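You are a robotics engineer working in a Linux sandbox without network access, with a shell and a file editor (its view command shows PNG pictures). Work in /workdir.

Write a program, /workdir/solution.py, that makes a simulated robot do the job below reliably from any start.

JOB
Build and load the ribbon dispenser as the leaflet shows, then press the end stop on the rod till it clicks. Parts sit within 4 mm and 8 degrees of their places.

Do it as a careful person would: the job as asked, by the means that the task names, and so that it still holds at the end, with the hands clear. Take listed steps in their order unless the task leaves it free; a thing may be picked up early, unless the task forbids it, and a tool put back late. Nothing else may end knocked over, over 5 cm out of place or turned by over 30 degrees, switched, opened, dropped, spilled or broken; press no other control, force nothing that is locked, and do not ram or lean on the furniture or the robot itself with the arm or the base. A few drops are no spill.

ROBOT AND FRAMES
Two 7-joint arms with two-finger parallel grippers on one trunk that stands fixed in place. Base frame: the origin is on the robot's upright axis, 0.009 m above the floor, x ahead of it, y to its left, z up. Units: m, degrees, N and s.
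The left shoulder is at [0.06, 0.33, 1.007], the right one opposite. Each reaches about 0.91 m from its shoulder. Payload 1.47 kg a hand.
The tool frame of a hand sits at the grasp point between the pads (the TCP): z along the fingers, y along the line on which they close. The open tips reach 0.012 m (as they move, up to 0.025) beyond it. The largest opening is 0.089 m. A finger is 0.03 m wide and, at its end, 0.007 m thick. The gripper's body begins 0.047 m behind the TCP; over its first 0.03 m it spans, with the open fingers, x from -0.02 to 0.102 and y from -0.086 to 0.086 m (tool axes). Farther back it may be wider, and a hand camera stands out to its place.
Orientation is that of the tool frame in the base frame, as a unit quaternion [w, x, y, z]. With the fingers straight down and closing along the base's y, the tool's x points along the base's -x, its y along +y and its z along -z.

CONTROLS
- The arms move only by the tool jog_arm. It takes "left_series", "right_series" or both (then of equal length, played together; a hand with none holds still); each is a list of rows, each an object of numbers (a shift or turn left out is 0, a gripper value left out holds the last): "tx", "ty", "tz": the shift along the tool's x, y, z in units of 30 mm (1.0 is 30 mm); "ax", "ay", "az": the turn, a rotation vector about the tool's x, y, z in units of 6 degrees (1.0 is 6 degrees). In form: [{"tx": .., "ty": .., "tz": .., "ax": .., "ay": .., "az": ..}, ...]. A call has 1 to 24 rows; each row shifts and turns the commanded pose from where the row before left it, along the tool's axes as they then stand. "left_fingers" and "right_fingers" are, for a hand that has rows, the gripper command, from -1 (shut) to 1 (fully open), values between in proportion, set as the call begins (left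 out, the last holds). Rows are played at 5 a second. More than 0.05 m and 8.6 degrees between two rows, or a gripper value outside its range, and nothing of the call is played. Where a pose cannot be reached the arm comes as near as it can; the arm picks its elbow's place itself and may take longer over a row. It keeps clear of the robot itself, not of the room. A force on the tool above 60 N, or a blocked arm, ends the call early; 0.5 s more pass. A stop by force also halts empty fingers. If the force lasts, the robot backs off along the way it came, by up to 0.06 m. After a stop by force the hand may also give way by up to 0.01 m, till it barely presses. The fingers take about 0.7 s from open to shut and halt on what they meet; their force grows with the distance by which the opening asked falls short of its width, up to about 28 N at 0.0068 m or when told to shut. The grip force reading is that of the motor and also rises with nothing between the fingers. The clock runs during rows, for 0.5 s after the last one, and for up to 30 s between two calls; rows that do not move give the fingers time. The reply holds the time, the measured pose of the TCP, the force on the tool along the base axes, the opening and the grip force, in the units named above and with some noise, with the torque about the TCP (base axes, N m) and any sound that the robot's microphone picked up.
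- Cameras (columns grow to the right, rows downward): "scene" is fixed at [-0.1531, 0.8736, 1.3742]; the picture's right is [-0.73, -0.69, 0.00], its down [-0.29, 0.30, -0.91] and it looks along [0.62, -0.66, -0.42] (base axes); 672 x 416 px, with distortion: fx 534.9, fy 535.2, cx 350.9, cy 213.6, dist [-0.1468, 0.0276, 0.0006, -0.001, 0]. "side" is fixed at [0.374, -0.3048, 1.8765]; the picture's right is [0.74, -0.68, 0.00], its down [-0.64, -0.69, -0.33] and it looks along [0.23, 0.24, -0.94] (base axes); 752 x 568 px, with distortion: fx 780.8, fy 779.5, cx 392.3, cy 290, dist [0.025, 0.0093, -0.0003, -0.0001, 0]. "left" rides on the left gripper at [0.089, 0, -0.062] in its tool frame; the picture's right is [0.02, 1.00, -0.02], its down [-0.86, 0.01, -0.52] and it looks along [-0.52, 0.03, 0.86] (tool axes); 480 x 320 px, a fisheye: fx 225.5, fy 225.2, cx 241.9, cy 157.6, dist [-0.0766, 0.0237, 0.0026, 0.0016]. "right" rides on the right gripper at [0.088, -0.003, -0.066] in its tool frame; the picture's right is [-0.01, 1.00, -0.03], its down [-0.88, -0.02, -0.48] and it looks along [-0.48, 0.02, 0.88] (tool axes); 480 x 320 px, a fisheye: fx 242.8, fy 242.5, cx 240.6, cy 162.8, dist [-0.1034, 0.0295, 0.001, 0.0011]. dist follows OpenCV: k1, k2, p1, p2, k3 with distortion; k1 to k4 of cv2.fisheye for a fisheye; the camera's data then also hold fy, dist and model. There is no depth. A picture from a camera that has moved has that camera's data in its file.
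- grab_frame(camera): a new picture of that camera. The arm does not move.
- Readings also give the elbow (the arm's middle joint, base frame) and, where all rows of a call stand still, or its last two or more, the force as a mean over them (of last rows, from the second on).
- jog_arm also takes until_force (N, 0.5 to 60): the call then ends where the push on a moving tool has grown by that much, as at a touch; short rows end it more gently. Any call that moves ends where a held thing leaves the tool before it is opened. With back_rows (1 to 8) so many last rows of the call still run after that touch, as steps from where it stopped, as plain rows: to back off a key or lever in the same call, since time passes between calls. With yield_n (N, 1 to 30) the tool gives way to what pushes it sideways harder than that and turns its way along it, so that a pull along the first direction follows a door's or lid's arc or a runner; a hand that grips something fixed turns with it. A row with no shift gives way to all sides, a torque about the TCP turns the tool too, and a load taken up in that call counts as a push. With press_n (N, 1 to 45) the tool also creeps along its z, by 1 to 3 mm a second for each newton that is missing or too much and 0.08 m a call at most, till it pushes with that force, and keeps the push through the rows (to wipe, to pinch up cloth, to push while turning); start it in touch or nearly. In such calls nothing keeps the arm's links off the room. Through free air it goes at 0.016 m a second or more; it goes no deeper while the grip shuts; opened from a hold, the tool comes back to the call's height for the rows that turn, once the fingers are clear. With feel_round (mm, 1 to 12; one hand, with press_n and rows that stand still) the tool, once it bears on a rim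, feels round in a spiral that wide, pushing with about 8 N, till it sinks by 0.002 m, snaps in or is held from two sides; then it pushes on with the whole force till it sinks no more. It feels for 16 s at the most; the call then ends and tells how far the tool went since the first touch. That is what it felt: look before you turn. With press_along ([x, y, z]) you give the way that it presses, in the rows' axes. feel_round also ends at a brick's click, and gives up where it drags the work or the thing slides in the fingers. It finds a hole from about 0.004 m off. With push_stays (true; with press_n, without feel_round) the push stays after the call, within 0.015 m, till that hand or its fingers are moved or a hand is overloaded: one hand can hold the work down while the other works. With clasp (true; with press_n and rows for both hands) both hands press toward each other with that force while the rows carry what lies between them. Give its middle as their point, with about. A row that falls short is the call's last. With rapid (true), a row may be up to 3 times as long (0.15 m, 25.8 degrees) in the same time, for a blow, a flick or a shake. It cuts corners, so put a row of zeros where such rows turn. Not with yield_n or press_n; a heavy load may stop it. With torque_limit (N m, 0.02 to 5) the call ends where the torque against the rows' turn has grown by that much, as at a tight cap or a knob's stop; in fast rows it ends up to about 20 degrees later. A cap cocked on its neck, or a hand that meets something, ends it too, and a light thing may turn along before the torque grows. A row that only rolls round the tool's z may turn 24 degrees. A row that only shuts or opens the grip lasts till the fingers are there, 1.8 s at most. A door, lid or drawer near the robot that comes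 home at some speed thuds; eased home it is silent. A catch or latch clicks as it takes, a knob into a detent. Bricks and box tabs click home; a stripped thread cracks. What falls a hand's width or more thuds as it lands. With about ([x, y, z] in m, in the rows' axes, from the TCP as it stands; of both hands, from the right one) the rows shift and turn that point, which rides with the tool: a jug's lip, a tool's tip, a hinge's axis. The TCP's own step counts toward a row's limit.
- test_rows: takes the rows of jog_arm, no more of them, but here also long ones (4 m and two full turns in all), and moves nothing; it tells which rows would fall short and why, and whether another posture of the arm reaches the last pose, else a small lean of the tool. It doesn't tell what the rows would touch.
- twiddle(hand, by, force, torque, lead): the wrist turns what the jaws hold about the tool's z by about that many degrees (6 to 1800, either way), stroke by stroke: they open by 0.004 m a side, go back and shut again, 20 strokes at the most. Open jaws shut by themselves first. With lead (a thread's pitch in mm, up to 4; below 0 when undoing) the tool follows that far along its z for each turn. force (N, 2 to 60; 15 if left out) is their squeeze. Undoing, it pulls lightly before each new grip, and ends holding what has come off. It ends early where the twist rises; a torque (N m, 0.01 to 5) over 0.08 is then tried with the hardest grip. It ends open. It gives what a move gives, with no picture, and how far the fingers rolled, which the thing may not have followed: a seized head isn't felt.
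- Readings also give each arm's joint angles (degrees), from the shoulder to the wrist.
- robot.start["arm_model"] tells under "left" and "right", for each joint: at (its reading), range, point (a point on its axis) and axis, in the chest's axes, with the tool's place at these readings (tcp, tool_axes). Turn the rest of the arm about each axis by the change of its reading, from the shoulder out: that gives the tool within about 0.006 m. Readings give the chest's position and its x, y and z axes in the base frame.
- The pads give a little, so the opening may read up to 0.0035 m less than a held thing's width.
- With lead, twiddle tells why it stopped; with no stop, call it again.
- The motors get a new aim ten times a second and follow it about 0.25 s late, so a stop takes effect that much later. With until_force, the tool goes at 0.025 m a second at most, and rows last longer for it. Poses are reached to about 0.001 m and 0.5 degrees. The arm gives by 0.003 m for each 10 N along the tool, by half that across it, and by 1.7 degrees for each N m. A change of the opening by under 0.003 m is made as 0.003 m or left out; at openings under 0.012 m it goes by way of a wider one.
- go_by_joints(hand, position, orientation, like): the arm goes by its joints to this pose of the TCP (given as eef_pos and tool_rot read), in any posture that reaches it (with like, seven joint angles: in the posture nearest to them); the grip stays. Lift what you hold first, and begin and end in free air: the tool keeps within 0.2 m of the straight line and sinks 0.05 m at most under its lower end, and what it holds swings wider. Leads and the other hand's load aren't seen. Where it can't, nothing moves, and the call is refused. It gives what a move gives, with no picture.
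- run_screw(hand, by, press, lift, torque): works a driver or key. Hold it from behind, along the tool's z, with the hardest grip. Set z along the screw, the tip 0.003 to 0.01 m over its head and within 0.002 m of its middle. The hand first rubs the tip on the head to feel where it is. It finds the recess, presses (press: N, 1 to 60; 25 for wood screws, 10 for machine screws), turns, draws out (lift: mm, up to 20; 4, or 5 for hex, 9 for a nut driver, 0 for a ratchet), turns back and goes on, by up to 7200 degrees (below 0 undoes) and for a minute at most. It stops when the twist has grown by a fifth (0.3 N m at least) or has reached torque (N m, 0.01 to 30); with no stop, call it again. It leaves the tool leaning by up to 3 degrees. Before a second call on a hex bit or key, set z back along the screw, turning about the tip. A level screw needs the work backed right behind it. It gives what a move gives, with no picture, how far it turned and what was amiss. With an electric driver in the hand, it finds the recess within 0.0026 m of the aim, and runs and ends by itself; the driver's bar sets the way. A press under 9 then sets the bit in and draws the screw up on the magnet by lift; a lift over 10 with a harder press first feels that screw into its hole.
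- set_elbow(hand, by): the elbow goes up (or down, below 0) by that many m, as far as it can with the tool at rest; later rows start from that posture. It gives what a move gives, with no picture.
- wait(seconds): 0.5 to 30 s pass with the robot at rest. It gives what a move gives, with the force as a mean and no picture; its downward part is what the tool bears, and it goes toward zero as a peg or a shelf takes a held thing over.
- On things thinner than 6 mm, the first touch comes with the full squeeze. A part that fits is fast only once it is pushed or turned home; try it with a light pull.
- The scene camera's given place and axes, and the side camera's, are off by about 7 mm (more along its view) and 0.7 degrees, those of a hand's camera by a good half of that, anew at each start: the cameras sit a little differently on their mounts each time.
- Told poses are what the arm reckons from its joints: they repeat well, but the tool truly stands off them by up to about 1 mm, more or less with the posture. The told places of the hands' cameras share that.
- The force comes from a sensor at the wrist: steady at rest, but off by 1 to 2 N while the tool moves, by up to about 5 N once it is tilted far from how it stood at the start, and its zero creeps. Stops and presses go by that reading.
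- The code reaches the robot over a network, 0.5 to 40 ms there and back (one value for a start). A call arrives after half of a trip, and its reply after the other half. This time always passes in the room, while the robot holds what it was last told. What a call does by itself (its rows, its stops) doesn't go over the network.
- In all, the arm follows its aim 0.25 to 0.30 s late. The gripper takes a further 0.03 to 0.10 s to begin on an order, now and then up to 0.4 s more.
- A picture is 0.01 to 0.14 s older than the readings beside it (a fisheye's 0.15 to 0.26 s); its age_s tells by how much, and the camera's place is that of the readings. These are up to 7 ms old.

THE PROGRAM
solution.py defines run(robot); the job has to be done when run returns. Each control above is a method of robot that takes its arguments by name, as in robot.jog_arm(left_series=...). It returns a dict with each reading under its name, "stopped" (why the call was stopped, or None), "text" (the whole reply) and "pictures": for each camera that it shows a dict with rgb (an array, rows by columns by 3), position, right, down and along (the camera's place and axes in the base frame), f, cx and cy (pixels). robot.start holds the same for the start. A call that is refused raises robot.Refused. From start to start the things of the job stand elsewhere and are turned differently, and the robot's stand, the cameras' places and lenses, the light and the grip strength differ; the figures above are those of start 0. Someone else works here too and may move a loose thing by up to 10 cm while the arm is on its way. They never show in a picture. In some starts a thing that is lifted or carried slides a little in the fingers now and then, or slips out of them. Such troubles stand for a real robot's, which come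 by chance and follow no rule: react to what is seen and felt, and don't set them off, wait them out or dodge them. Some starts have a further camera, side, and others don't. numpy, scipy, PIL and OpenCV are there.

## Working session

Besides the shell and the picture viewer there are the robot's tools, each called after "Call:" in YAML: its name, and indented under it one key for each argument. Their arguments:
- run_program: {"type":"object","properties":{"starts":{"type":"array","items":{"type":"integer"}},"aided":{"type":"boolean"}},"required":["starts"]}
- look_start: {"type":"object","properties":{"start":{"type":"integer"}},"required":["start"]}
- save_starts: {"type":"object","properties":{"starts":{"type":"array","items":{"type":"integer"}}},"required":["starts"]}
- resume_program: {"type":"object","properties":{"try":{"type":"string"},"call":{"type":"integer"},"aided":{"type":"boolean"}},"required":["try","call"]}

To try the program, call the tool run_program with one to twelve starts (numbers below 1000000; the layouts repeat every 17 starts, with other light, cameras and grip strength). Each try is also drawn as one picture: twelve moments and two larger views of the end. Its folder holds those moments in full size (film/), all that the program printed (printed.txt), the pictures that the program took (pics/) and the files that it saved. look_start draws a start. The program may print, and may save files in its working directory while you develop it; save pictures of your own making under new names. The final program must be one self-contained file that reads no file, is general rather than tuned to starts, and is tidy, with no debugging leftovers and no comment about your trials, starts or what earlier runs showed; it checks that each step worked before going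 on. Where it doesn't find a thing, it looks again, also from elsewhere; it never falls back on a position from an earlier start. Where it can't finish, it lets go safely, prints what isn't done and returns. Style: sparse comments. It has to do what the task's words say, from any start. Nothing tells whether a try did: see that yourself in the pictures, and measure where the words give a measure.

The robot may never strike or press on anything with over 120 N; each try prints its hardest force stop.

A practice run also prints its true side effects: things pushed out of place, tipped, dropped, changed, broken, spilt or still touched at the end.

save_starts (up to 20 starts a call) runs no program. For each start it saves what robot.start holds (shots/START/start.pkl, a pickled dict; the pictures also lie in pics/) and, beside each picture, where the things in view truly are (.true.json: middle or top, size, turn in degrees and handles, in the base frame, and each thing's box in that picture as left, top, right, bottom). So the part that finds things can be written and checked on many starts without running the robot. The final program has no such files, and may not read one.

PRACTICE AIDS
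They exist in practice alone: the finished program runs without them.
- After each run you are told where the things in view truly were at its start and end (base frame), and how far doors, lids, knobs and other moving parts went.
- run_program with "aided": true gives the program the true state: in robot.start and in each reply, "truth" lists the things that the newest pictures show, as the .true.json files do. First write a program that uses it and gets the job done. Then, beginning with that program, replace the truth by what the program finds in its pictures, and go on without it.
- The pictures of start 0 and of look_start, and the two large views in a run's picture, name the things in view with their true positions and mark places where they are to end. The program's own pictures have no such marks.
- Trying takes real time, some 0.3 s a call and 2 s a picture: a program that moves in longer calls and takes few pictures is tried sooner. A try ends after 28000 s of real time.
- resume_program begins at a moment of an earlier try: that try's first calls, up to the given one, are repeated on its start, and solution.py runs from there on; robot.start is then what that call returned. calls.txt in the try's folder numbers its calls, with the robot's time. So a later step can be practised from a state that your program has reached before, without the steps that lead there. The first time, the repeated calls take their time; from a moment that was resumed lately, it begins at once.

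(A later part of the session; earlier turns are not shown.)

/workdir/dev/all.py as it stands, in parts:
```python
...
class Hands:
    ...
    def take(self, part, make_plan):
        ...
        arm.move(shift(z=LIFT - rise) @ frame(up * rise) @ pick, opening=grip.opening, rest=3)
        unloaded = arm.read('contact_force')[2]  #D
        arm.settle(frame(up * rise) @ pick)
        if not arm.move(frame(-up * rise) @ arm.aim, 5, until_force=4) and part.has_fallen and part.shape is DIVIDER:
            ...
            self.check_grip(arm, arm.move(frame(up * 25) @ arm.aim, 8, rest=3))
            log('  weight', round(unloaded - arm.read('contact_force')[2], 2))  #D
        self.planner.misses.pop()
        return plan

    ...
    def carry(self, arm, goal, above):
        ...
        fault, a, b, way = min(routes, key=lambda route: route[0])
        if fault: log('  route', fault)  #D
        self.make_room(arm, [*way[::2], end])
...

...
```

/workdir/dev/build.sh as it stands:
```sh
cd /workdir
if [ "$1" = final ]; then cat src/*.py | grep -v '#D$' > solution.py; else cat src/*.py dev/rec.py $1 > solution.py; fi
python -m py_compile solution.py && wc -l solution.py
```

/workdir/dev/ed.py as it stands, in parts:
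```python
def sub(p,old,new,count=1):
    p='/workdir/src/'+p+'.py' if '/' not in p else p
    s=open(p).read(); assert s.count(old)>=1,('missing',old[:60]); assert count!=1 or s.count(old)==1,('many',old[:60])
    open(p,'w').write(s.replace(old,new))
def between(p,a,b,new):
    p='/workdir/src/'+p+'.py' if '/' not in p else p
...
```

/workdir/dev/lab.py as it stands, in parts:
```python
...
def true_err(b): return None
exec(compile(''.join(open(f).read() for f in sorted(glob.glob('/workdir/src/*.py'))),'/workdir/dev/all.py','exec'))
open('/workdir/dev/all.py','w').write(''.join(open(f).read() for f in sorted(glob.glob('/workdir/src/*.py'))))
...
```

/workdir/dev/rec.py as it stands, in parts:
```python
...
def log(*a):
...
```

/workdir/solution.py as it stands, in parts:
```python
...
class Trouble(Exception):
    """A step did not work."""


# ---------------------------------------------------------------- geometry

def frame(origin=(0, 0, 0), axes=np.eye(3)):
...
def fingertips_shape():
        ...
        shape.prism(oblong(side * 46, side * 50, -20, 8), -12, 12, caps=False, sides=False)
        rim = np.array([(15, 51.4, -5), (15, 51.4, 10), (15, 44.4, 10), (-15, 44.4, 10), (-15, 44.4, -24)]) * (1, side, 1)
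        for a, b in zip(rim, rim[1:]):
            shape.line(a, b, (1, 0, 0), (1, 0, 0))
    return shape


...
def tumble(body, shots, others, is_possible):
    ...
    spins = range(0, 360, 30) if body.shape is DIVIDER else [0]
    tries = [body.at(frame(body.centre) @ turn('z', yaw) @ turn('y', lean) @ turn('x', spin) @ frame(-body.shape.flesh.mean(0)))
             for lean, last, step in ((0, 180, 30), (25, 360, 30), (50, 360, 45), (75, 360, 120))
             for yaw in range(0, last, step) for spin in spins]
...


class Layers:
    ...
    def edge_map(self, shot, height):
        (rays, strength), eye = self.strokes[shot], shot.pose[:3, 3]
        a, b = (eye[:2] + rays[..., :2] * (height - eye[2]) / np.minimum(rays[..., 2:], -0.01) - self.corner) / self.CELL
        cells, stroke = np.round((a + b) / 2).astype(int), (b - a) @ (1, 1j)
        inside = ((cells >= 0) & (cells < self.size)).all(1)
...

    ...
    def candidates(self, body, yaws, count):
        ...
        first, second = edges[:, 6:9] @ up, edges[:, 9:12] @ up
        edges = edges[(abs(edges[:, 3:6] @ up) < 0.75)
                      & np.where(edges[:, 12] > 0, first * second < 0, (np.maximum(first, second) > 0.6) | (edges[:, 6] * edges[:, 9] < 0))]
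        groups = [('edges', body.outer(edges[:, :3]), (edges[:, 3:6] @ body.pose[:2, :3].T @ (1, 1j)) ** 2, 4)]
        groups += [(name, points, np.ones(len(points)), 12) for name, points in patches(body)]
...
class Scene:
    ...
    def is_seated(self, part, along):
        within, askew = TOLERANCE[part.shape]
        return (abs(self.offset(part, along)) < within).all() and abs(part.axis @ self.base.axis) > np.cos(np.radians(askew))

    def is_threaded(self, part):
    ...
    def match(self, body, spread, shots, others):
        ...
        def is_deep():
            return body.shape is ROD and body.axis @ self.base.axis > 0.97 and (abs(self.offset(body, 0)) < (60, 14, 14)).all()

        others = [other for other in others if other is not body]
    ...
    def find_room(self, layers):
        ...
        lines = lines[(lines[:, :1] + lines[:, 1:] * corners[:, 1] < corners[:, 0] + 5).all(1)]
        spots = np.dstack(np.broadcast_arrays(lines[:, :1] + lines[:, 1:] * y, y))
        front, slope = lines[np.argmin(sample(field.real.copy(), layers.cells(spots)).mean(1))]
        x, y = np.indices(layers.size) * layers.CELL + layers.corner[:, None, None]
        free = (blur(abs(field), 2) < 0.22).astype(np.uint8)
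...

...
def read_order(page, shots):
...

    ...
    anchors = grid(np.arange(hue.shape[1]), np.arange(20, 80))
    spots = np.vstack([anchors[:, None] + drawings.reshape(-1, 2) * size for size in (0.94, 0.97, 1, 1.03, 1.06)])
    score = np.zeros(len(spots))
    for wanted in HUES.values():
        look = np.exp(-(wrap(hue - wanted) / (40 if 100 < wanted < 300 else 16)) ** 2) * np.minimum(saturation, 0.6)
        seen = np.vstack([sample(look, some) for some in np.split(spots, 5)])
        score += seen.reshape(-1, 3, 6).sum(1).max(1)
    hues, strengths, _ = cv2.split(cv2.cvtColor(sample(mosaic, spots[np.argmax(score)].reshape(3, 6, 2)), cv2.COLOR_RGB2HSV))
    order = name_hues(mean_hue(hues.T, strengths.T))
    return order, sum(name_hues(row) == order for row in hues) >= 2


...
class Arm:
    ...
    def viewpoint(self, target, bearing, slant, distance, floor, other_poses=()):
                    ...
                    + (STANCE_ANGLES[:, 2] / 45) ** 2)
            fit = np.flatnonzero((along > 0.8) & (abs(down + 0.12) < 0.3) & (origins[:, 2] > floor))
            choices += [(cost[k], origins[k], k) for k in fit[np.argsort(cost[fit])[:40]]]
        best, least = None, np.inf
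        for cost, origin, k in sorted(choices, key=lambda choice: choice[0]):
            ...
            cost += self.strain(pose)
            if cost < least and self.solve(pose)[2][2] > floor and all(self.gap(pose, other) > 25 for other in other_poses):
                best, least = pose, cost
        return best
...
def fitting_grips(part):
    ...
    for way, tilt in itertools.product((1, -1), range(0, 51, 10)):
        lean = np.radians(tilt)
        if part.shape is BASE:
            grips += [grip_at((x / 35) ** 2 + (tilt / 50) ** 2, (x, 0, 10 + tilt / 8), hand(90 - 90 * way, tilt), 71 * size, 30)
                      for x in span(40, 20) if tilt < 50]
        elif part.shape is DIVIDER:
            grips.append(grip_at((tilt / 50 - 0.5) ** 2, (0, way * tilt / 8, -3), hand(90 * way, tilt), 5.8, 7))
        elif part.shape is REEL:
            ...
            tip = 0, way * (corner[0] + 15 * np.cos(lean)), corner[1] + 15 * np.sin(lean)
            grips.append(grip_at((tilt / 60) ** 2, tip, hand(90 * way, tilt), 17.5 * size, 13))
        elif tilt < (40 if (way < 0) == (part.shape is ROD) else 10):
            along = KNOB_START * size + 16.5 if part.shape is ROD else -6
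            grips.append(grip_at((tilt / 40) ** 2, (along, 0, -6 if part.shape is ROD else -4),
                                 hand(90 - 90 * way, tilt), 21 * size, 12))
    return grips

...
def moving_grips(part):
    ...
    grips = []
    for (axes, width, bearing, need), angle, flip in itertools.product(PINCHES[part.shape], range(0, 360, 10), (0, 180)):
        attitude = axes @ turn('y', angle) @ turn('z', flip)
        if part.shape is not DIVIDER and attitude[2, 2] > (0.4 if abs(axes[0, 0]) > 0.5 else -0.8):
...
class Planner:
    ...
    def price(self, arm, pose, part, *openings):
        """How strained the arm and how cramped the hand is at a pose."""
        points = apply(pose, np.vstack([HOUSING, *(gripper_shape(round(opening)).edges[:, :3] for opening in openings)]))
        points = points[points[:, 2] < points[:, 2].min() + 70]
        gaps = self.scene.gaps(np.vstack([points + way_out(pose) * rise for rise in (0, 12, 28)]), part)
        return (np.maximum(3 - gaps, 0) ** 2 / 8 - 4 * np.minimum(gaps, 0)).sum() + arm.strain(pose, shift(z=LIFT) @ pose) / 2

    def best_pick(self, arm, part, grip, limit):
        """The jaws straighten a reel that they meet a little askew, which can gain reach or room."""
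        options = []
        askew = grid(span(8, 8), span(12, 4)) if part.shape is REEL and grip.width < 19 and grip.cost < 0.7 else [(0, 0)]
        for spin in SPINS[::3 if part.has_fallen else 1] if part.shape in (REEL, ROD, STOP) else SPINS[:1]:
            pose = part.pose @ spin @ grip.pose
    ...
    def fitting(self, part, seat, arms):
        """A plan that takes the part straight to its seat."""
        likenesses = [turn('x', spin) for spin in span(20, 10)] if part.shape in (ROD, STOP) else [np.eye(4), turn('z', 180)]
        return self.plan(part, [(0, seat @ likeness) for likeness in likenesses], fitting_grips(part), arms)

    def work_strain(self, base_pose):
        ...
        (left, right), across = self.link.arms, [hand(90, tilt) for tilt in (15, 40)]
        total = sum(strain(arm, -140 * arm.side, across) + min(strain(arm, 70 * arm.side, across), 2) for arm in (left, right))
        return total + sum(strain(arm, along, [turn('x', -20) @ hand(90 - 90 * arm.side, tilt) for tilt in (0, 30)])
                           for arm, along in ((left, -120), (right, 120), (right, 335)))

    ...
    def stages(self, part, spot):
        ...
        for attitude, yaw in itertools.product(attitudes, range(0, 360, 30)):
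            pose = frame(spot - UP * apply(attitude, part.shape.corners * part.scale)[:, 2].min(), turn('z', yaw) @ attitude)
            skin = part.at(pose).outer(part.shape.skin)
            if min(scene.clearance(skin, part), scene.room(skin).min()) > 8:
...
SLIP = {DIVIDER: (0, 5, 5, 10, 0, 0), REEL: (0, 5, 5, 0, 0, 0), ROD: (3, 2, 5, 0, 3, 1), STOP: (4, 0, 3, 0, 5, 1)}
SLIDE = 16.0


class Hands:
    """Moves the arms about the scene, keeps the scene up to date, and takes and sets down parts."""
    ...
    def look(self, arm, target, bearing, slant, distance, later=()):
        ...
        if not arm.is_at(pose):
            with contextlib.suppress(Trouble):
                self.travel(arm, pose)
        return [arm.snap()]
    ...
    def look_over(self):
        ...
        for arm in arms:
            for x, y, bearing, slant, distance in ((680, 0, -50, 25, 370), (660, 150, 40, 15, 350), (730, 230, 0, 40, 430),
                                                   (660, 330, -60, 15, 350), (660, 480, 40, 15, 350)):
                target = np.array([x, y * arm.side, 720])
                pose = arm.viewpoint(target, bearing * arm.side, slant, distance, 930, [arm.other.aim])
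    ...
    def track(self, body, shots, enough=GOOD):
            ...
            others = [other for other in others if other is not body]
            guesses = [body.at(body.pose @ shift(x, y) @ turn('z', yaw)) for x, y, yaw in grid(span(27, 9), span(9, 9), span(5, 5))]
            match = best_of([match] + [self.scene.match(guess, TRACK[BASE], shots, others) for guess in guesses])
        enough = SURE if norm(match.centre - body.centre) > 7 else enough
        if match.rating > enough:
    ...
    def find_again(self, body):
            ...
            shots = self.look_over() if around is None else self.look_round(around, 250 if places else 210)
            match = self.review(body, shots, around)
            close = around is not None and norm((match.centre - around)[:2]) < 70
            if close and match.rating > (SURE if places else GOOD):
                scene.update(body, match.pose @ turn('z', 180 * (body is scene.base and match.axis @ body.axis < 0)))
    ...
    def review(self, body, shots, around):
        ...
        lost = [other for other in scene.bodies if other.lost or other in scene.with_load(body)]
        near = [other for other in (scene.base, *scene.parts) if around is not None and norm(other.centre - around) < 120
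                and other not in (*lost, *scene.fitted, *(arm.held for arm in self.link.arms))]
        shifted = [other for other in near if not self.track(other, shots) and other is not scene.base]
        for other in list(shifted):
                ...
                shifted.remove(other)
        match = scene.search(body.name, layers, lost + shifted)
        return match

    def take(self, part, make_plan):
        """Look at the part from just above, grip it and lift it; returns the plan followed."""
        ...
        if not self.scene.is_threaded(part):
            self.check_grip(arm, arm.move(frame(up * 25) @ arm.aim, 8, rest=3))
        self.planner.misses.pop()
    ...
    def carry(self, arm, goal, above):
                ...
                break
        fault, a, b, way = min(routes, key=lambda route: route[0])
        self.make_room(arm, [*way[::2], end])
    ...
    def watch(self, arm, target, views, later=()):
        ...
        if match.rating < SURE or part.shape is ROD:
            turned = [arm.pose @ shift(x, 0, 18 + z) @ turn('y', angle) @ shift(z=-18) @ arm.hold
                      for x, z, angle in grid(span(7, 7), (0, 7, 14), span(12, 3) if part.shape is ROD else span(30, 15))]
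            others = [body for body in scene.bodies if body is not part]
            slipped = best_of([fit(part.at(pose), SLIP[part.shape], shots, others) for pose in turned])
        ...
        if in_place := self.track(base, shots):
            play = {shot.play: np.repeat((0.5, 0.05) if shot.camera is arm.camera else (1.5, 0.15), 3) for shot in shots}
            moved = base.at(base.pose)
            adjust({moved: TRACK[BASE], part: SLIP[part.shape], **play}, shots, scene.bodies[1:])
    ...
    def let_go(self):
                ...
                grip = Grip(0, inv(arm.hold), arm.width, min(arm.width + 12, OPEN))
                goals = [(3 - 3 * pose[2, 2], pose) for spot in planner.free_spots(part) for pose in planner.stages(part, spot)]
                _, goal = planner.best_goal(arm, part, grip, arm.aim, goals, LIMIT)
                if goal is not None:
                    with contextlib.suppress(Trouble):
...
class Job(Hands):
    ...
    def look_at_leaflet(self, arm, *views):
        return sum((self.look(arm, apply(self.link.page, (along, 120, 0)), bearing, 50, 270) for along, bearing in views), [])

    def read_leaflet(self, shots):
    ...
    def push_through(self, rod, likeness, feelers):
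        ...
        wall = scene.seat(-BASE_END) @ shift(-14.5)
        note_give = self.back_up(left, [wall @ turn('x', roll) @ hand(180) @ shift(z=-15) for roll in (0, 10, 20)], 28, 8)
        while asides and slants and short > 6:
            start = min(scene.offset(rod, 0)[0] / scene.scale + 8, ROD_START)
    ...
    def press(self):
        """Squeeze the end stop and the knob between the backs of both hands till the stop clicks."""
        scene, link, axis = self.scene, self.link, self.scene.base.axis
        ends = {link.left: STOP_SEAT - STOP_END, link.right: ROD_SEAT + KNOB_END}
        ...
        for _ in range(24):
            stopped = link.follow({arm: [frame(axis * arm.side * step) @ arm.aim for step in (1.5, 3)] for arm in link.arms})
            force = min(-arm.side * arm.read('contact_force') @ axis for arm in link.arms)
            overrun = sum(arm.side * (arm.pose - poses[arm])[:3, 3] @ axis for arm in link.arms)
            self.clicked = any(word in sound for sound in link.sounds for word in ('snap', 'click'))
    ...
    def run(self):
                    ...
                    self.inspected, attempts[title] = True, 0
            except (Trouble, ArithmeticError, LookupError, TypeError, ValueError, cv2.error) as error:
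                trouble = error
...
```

```bash
cd /workdir && cat > /tmp/e13.py <<'EOF'
exec(open('/workdir/dev/ed.py').read())
import glob
def any_sub(old,new):
    hits=[p for p in sorted(glob.glob('/workdir/src/*.py')) if old in open(p).read()]
    assert len(hits)==1,(hits,old[:70])
    sub(hits[0],old,new)
any_sub("""        rim = np.array([(15, 51.4, -5), (15, 51.4, 10), (15, 44.4, 10), (-15, 44.4, 10), (-15, 44.4, -24)]) * (1, side, 1)
""","""        rim = np.array([(15, 51.4, -5), (15, 51.4, 10), (15, 44.4, 10), (-15, 44.4, 10), (-15, 44.4, -24)])
        rim *= 1, side, 1
""")
any_sub("""    tries = [body.at(frame(body.centre) @ turn('z', yaw) @ turn('y', lean) @ turn('x', spin) @ frame(-body.shape.flesh.mean(0)))
""","""    middle = frame(-body.shape.flesh.mean(0))
    tries = [body.at(frame(body.centre) @ turn('z', yaw) @ turn('y', lean) @ turn('x', spin) @ middle)
""")
any_sub("""        a, b = (eye[:2] + rays[..., :2] * (height - eye[2]) / np.minimum(rays[..., 2:], -0.01) - self.corner) / self.CELL
""","""        hits = eye[:2] + rays[..., :2] * (height - eye[2]) / np.minimum(rays[..., 2:], -0.01)
        a, b = (hits - self.corner) / self.CELL
""")
any_sub("""        edges = edges[(abs(edges[:, 3:6] @ up) < 0.75)
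                      & np.where(edges[:, 12] > 0, first * second < 0, (np.maximum(first, second) > 0.6) | (edges[:, 6] * edges[:, 9] < 0))]
""","""        facing = (np.maximum(first, second) > 0.6) | (edges[:, 6] * edges[:, 9] < 0)
        edges = edges[(abs(edges[:, 3:6] @ up) < 0.75) & np.where(edges[:, 12] > 0, first * second < 0, facing)]
""")
any_sub("""        return (abs(self.offset(part, along)) < within).all() and abs(part.axis @ self.base.axis) > np.cos(np.radians(askew))
""","""        straight = abs(part.axis @ self.base.axis) > np.cos(np.radians(askew))
        return straight and (abs(self.offset(part, along)) < within).all()
""")
any_sub("""            return body.shape is ROD and body.axis @ self.base.axis > 0.97 and (abs(self.offset(body, 0)) < (60, 14, 14)).all()
""","""            inside = (abs(self.offset(body, 0)) < (60, 14, 14)).all()
            return body.shape is ROD and body.axis @ self.base.axis > 0.97 and inside
""")
any_sub("""    spots = np.vstack([anchors[:, None] + drawings.reshape(-1, 2) * size for size in (0.94, 0.97, 1, 1.03, 1.06)])
    score = np.zeros(len(spots))
""","""    places = np.vstack([anchors[:, None] + drawings.reshape(-1, 2) * size for size in (0.94, 0.97, 1, 1.03, 1.06)])
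    score = np.zeros(len(places))
""")
any_sub("np.split(spots, 5)","np.split(places, 5)")
any_sub("""    hues, strengths, _ = cv2.split(cv2.cvtColor(sample(mosaic, spots[np.argmax(score)].reshape(3, 6, 2)), cv2.COLOR_RGB2HSV))
""","""    colours = sample(mosaic, places[np.argmax(score)].reshape(3, 6, 2))
    hues, strengths, _ = cv2.split(cv2.cvtColor(colours, cv2.COLOR_RGB2HSV))
""")
any_sub("""        spots = np.dstack(np.broadcast_arrays(lines[:, :1] + lines[:, 1:] * y, y))
        front, slope = lines[np.argmin(sample(field.real.copy(), layers.cells(spots)).mean(1))]
""","""        on_lines = np.dstack(np.broadcast_arrays(lines[:, :1] + lines[:, 1:] * y, y))
        front, slope = lines[np.argmin(sample(field.real.copy(), layers.cells(on_lines)).mean(1))]
""")
any_sub("""            fit = np.flatnonzero((along > 0.8) & (abs(down + 0.12) < 0.3) & (origins[:, 2] > floor))
            choices += [(cost[k], origins[k], k) for k in fit[np.argsort(cost[fit])[:40]]]
""","""            usable = np.flatnonzero((along > 0.8) & (abs(down + 0.12) < 0.3) & (origins[:, 2] > floor))
            choices += [(cost[k], origins[k], k) for k in usable[np.argsort(cost[usable])[:40]]]
""")
any_sub("""            if cost < least and self.solve(pose)[2][2] > floor and all(self.gap(pose, other) > 25 for other in other_poses):
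""","""            if (cost < least and self.solve(pose)[2][2] > floor
                    and all(self.gap(pose, other) > 25 for other in other_poses)):
""")
any_sub("""            grips += [grip_at((x / 35) ** 2 + (tilt / 50) ** 2, (x, 0, 10 + tilt / 8), hand(90 - 90 * way, tilt), 71 * size, 30)
""","""            grips += [grip_at((x / 35) ** 2 + (tilt / 50) ** 2, (x, 0, 10 + tilt / 8), endwise, 71 * size, 30)
""")
any_sub("""        lean = np.radians(tilt)
""","""        lean, endwise, crosswise = np.radians(tilt), hand(90 - 90 * way, tilt), hand(90 * way, tilt)
""")
any_sub("(0, way * tilt / 8, -3), hand(90 * way, tilt), 5.8, 7)","(0, way * tilt / 8, -3), crosswise, 5.8, 7)")
any_sub("tip, hand(90 * way, tilt), 17.5 * size, 13)","tip, crosswise, 17.5 * size, 13)")
any_sub("""            along = KNOB_START * size + 16.5 if part.shape is ROD else -6
            grips.append(grip_at((tilt / 40) ** 2, (along, 0, -6 if part.shape is ROD else -4),
                                 hand(90 - 90 * way, tilt), 21 * size, 12))
""","""            tip = (KNOB_START * size + 16.5, 0, -6) if part.shape is ROD else (-6, 0, -4)
            grips.append(grip_at((tilt / 40) ** 2, tip, endwise, 21 * size, 12))
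""")
any_sub("""    for (axes, width, bearing, need), angle, flip in itertools.product(PINCHES[part.shape], range(0, 360, 10), (0, 180)):
""","""    for pinch, angle, flip in itertools.product(PINCHES[part.shape], range(0, 360, 10), (0, 180)):
        axes, width, bearing, need = pinch
""")
any_sub("""        points = apply(pose, np.vstack([HOUSING, *(gripper_shape(round(opening)).edges[:, :3] for opening in openings)]))
""","""        fingers = [gripper_shape(round(opening)).edges[:, :3] for opening in openings]
        points = apply(pose, np.vstack([HOUSING, *fingers]))
""")
any_sub("""        return (np.maximum(3 - gaps, 0) ** 2 / 8 - 4 * np.minimum(gaps, 0)).sum() + arm.strain(pose, shift(z=LIFT) @ pose) / 2
""","""        cramped = (np.maximum(3 - gaps, 0) ** 2 / 8 - 4 * np.minimum(gaps, 0)).sum()
        return cramped + arm.strain(pose, shift(z=LIFT) @ pose) / 2
""")
any_sub("""        options = []
        askew = grid(span(8, 8), span(12, 4)) if part.shape is REEL and grip.width < 19 and grip.cost < 0.7 else [(0, 0)]
""","""        options, straightens = [], part.shape is REEL and grip.width < 19 and grip.cost < 0.7
        askew = grid(span(8, 8), span(12, 4)) if straightens else [(0, 0)]
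""")
any_sub("""        likenesses = [turn('x', spin) for spin in span(20, 10)] if part.shape in (ROD, STOP) else [np.eye(4), turn('z', 180)]
        return self.plan(part, [(0, seat @ likeness) for likeness in likenesses], fitting_grips(part), arms)
""","""        axis, angles = ('x', span(20, 10)) if part.shape in (ROD, STOP) else ('z', (0, 180))
        return self.plan(part, [(0, seat @ turn(axis, angle)) for angle in angles], fitting_grips(part), arms)
""")
any_sub("""        total = sum(strain(arm, -140 * arm.side, across) + min(strain(arm, 70 * arm.side, across), 2) for arm in (left, right))
""","""        total = sum(strain(arm, -140 * arm.side, across) + min(strain(arm, 70 * arm.side, across), 2)
                    for arm in (left, right))
""")
any_sub("""            pose = frame(spot - UP * apply(attitude, part.shape.corners * part.scale)[:, 2].min(), turn('z', yaw) @ attitude)
""","""            lowest = apply(attitude, part.shape.corners * part.scale)[:, 2].min()
            pose = frame(spot - UP * lowest, turn('z', yaw) @ attitude)
""")
any_sub("""            for x, y, bearing, slant, distance in ((680, 0, -50, 25, 370), (660, 150, 40, 15, 350), (730, 230, 0, 40, 430),
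                                                   (660, 330, -60, 15, 350), (660, 480, 40, 15, 350)):
""","""            for x, y, bearing, slant, distance in OVERVIEWS:
""")
any_sub("""SLIDE = 16.0
""","""SLIDE = 16.0
OVERVIEWS = ((680, 0, -50, 25, 370), (660, 150, 40, 15, 350), (730, 230, 0, 40, 430), (660, 330, -60, 15, 350),
             (660, 480, 40, 15, 350))
""")
any_sub("""            guesses = [body.at(body.pose @ shift(x, y) @ turn('z', yaw)) for x, y, yaw in grid(span(27, 9), span(9, 9), span(5, 5))]
""","""            guesses = [body.at(body.pose @ shift(x, y) @ turn('z', yaw))
                       for x, y, yaw in grid(span(27, 9), span(9, 9), span(5, 5))]
""")
any_sub("""        near = [other for other in (scene.base, *scene.parts) if around is not None and norm(other.centre - around) < 120
                and other not in (*lost, *scene.fitted, *(arm.held for arm in self.link.arms))]
""","""        exempt = [*lost, *scene.fitted, *(arm.held for arm in self.link.arms)]
        near = [other for other in (scene.base, *scene.parts)
                if around is not None and norm(other.centre - around) < 120 and other not in exempt]
""")
any_sub("""            turned = [arm.pose @ shift(x, 0, 18 + z) @ turn('y', angle) @ shift(z=-18) @ arm.hold
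                      for x, z, angle in grid(span(7, 7), (0, 7, 14), span(12, 3) if part.shape is ROD else span(30, 15))]
""","""            angles = span(12, 3) if part.shape is ROD else span(30, 15)
            turned = [arm.pose @ shift(x, 0, 18 + z) @ turn('y', angle) @ shift(z=-18) @ arm.hold
                      for x, z, angle in grid(span(7, 7), (0, 7, 14), angles)]
""")
any_sub("""            play = {shot.play: np.repeat((0.5, 0.05) if shot.camera is arm.camera else (1.5, 0.15), 3) for shot in shots}
""","""            play = {shot.play: np.repeat((0.5, 0.05), 3) * (1 if shot.camera is arm.camera else 3) for shot in shots}
""")
any_sub("""                goals = [(3 - 3 * pose[2, 2], pose) for spot in planner.free_spots(part) for pose in planner.stages(part, spot)]
""","""                goals = [(3 - 3 * pose[2, 2], pose)
                         for spot in planner.free_spots(part) for pose in planner.stages(part, spot)]
""")
any_sub("""        return sum((self.look(arm, apply(self.link.page, (along, 120, 0)), bearing, 50, 270) for along, bearing in views), [])
""","""        return [shot for along, bearing in views
                for shot in self.look(arm, apply(self.link.page, (along, 120, 0)), bearing, 50, 270)]
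""")
any_sub("""        note_give = self.back_up(left, [wall @ turn('x', roll) @ hand(180) @ shift(z=-15) for roll in (0, 10, 20)], 28, 8)
""","""        backings = [wall @ turn('x', roll) @ hand(180) @ shift(z=-15) for roll in (0, 10, 20)]
        note_give = self.back_up(left, backings, 28, 8)
""")
any_sub("""            stopped = link.follow({arm: [frame(axis * arm.side * step) @ arm.aim for step in (1.5, 3)] for arm in link.arms})
""","""            stopped = link.follow({arm: [frame(axis * arm.side * step) @ arm.aim for step in (1.5, 3)]
                                   for arm in link.arms})
""")
any_sub("arm.move(frame(up * 25) @ arm.aim, 8, rest=3)","arm.move(frame(up * 25) @ arm.aim, 8)")
any_sub("        unloaded = arm.read('contact_force')[2]  #D\n","")
any_sub("            log('  weight', round(unloaded - arm.read('contact_force')[2], 2))  #D\n","")
any_sub("""        match = scene.search(body.name, layers, lost + shifted)
        log('  review', body.name, [(round(m.rating, 2), m.centre, m.axis[2].round(1)) for m in scene.last[:3]])  #D
        return match
""","""        return scene.search(body.name, layers, lost + shifted)
""")
any_sub("""            match = self.review(body, shots, around)
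""","""            match = self.review(body, shots, around)
            log('  review', body.name, [(round(m.rating, 2), m.centre, m.axis[2].round(1)) for m in scene.last[:3]])  #D
""")
any_sub("""    \"\"\"A step did not work.\"\"\"
""","""    \"\"\"A step did not work.\"\"\"


FAULTS = Trouble, ArithmeticError, LookupError, TypeError, ValueError, cv2.error
""")
any_sub("except (Trouble, ArithmeticError, LookupError, TypeError, ValueError, cv2.error) as error:","except FAULTS as error:")
any_sub("""                with contextlib.suppress(Trouble):
                    self.let_go()""","""                with contextlib.suppress(*FAULTS):
                    self.let_go()""")
any_sub("""                    with contextlib.suppress(Trouble):
                        self.set_down(arm, goal)""","""                    with contextlib.suppress(*FAULTS):
                        self.set_down(arm, goal)""")
EOF
python /tmp/e13.py && bash dev/build.sh final && awk 'length>120{print FNR": "$0}' solution.py; cat > dev/unused.py <<'EOF'
import ast,collections,re
src=open('/workdir/solution.py').read(); t=ast.parse(src)
words=collections.Counter(re.findall(r'[A-Za-z_]\w*',src))
for n in ast.walk(t):
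    if isinstance(n,(ast.FunctionDef,ast.ClassDef)) and words[n.name]<2 and not n.name.startswith('__'): print('unused def',n.name)
    if isinstance(n,ast.Attribute) and isinstance(n.ctx,ast.Store) and not any(isinstance(m,ast.Attribute) and m.attr==n.attr and isinstance(m.ctx,ast.Load) for m in ast.walk(t)): print('attr never read',n.attr)
glob=set()
for n in t.body:
    if isinstance(n,(ast.FunctionDef,ast.ClassDef)): glob.add(n.name)
    elif isinstance(n,(ast.Import,ast.ImportFrom)): glob|={(a.asname or a.name) for a in n.names}
    elif isinstance(n,ast.Assign):
        for tg in n.targets: glob|={m.id for m in ast.walk(tg) if isinstance(m,ast.Name)}
loads=collections.Counter(m.id for m in ast.walk(t) if isinstance(m,ast.Name) and isinstance(m.ctx,ast.Load))
print('unused globals',[g for g in glob if not loads[g]])
import builtins
def check(f,outer):
    st={m.id for m in ast.walk(f) if isinstance(m,ast.Name) and isinstance(m.ctx,ast.Store)}|{a.arg for a in ast.walk(f) if isinstance(a,ast.arg)}|{m.name for m in ast.walk(f) if isinstance(m,(ast.FunctionDef,ast.ExceptHandler)) and m is not f and m.name}
    ld={m.id for m in ast.walk(f) if isinstance(m,ast.Name) and isinstance(m.ctx,ast.Load)}
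    if st-ld-{'_','self'}: print(f.name,'unused',st-ld-{'_','self'})
    if st&glob: print(f.name,'shadows',st&glob)
    if ld-st-glob-set(dir(builtins)): print(f.name,'UNDEFINED',ld-st-glob-set(dir(builtins)))
for n in t.body:
    for f in ([n] if isinstance(n,ast.FunctionDef) else [m for m in n.body if isinstance(m,ast.FunctionDef)] if isinstance(n,ast.ClassDef) else []): check(f,set())
EOF
python dev/unused.py; grep -n "open(\|log(\|truth\|traceback" solution.py
```

```text
2130 solution.py
unused globals ['run']
carry unused {'fault'}
press unused {'scene'}
```

```bash
cd /workdir && cat > /tmp/e14.py <<'EOF'
exec(open('/workdir/dev/ed.py').read())
sub('80_hands',"        fault, a, b, way = min(routes","        _, a, b, way = min(routes")
sub('80_hands',"        if fault: log('  route', fault)  #D","        if _: log('  route', _)  #D")
sub('90_job',"scene, link, axis = self.scene, self.link, self.scene.base.axis","link, axis = self.link, self.scene.base.axis")
EOF
python /tmp/e14.py && bash dev/build.sh final && python dev/unused.py && python -c "
import importlib.util as u
s=u.spec_from_file_location('s','solution.py');m=u.module_from_spec(s);s.loader.exec_module(m);print(len(m.fitting_grips(m.Body(m.ROD))),len(m.moving_grips(m.Body(m.DIVIDER))))" && bash dev/build.sh
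```

```text
2130 solution.py
unused globals ['run']
5 5026
2222 solution.py
```

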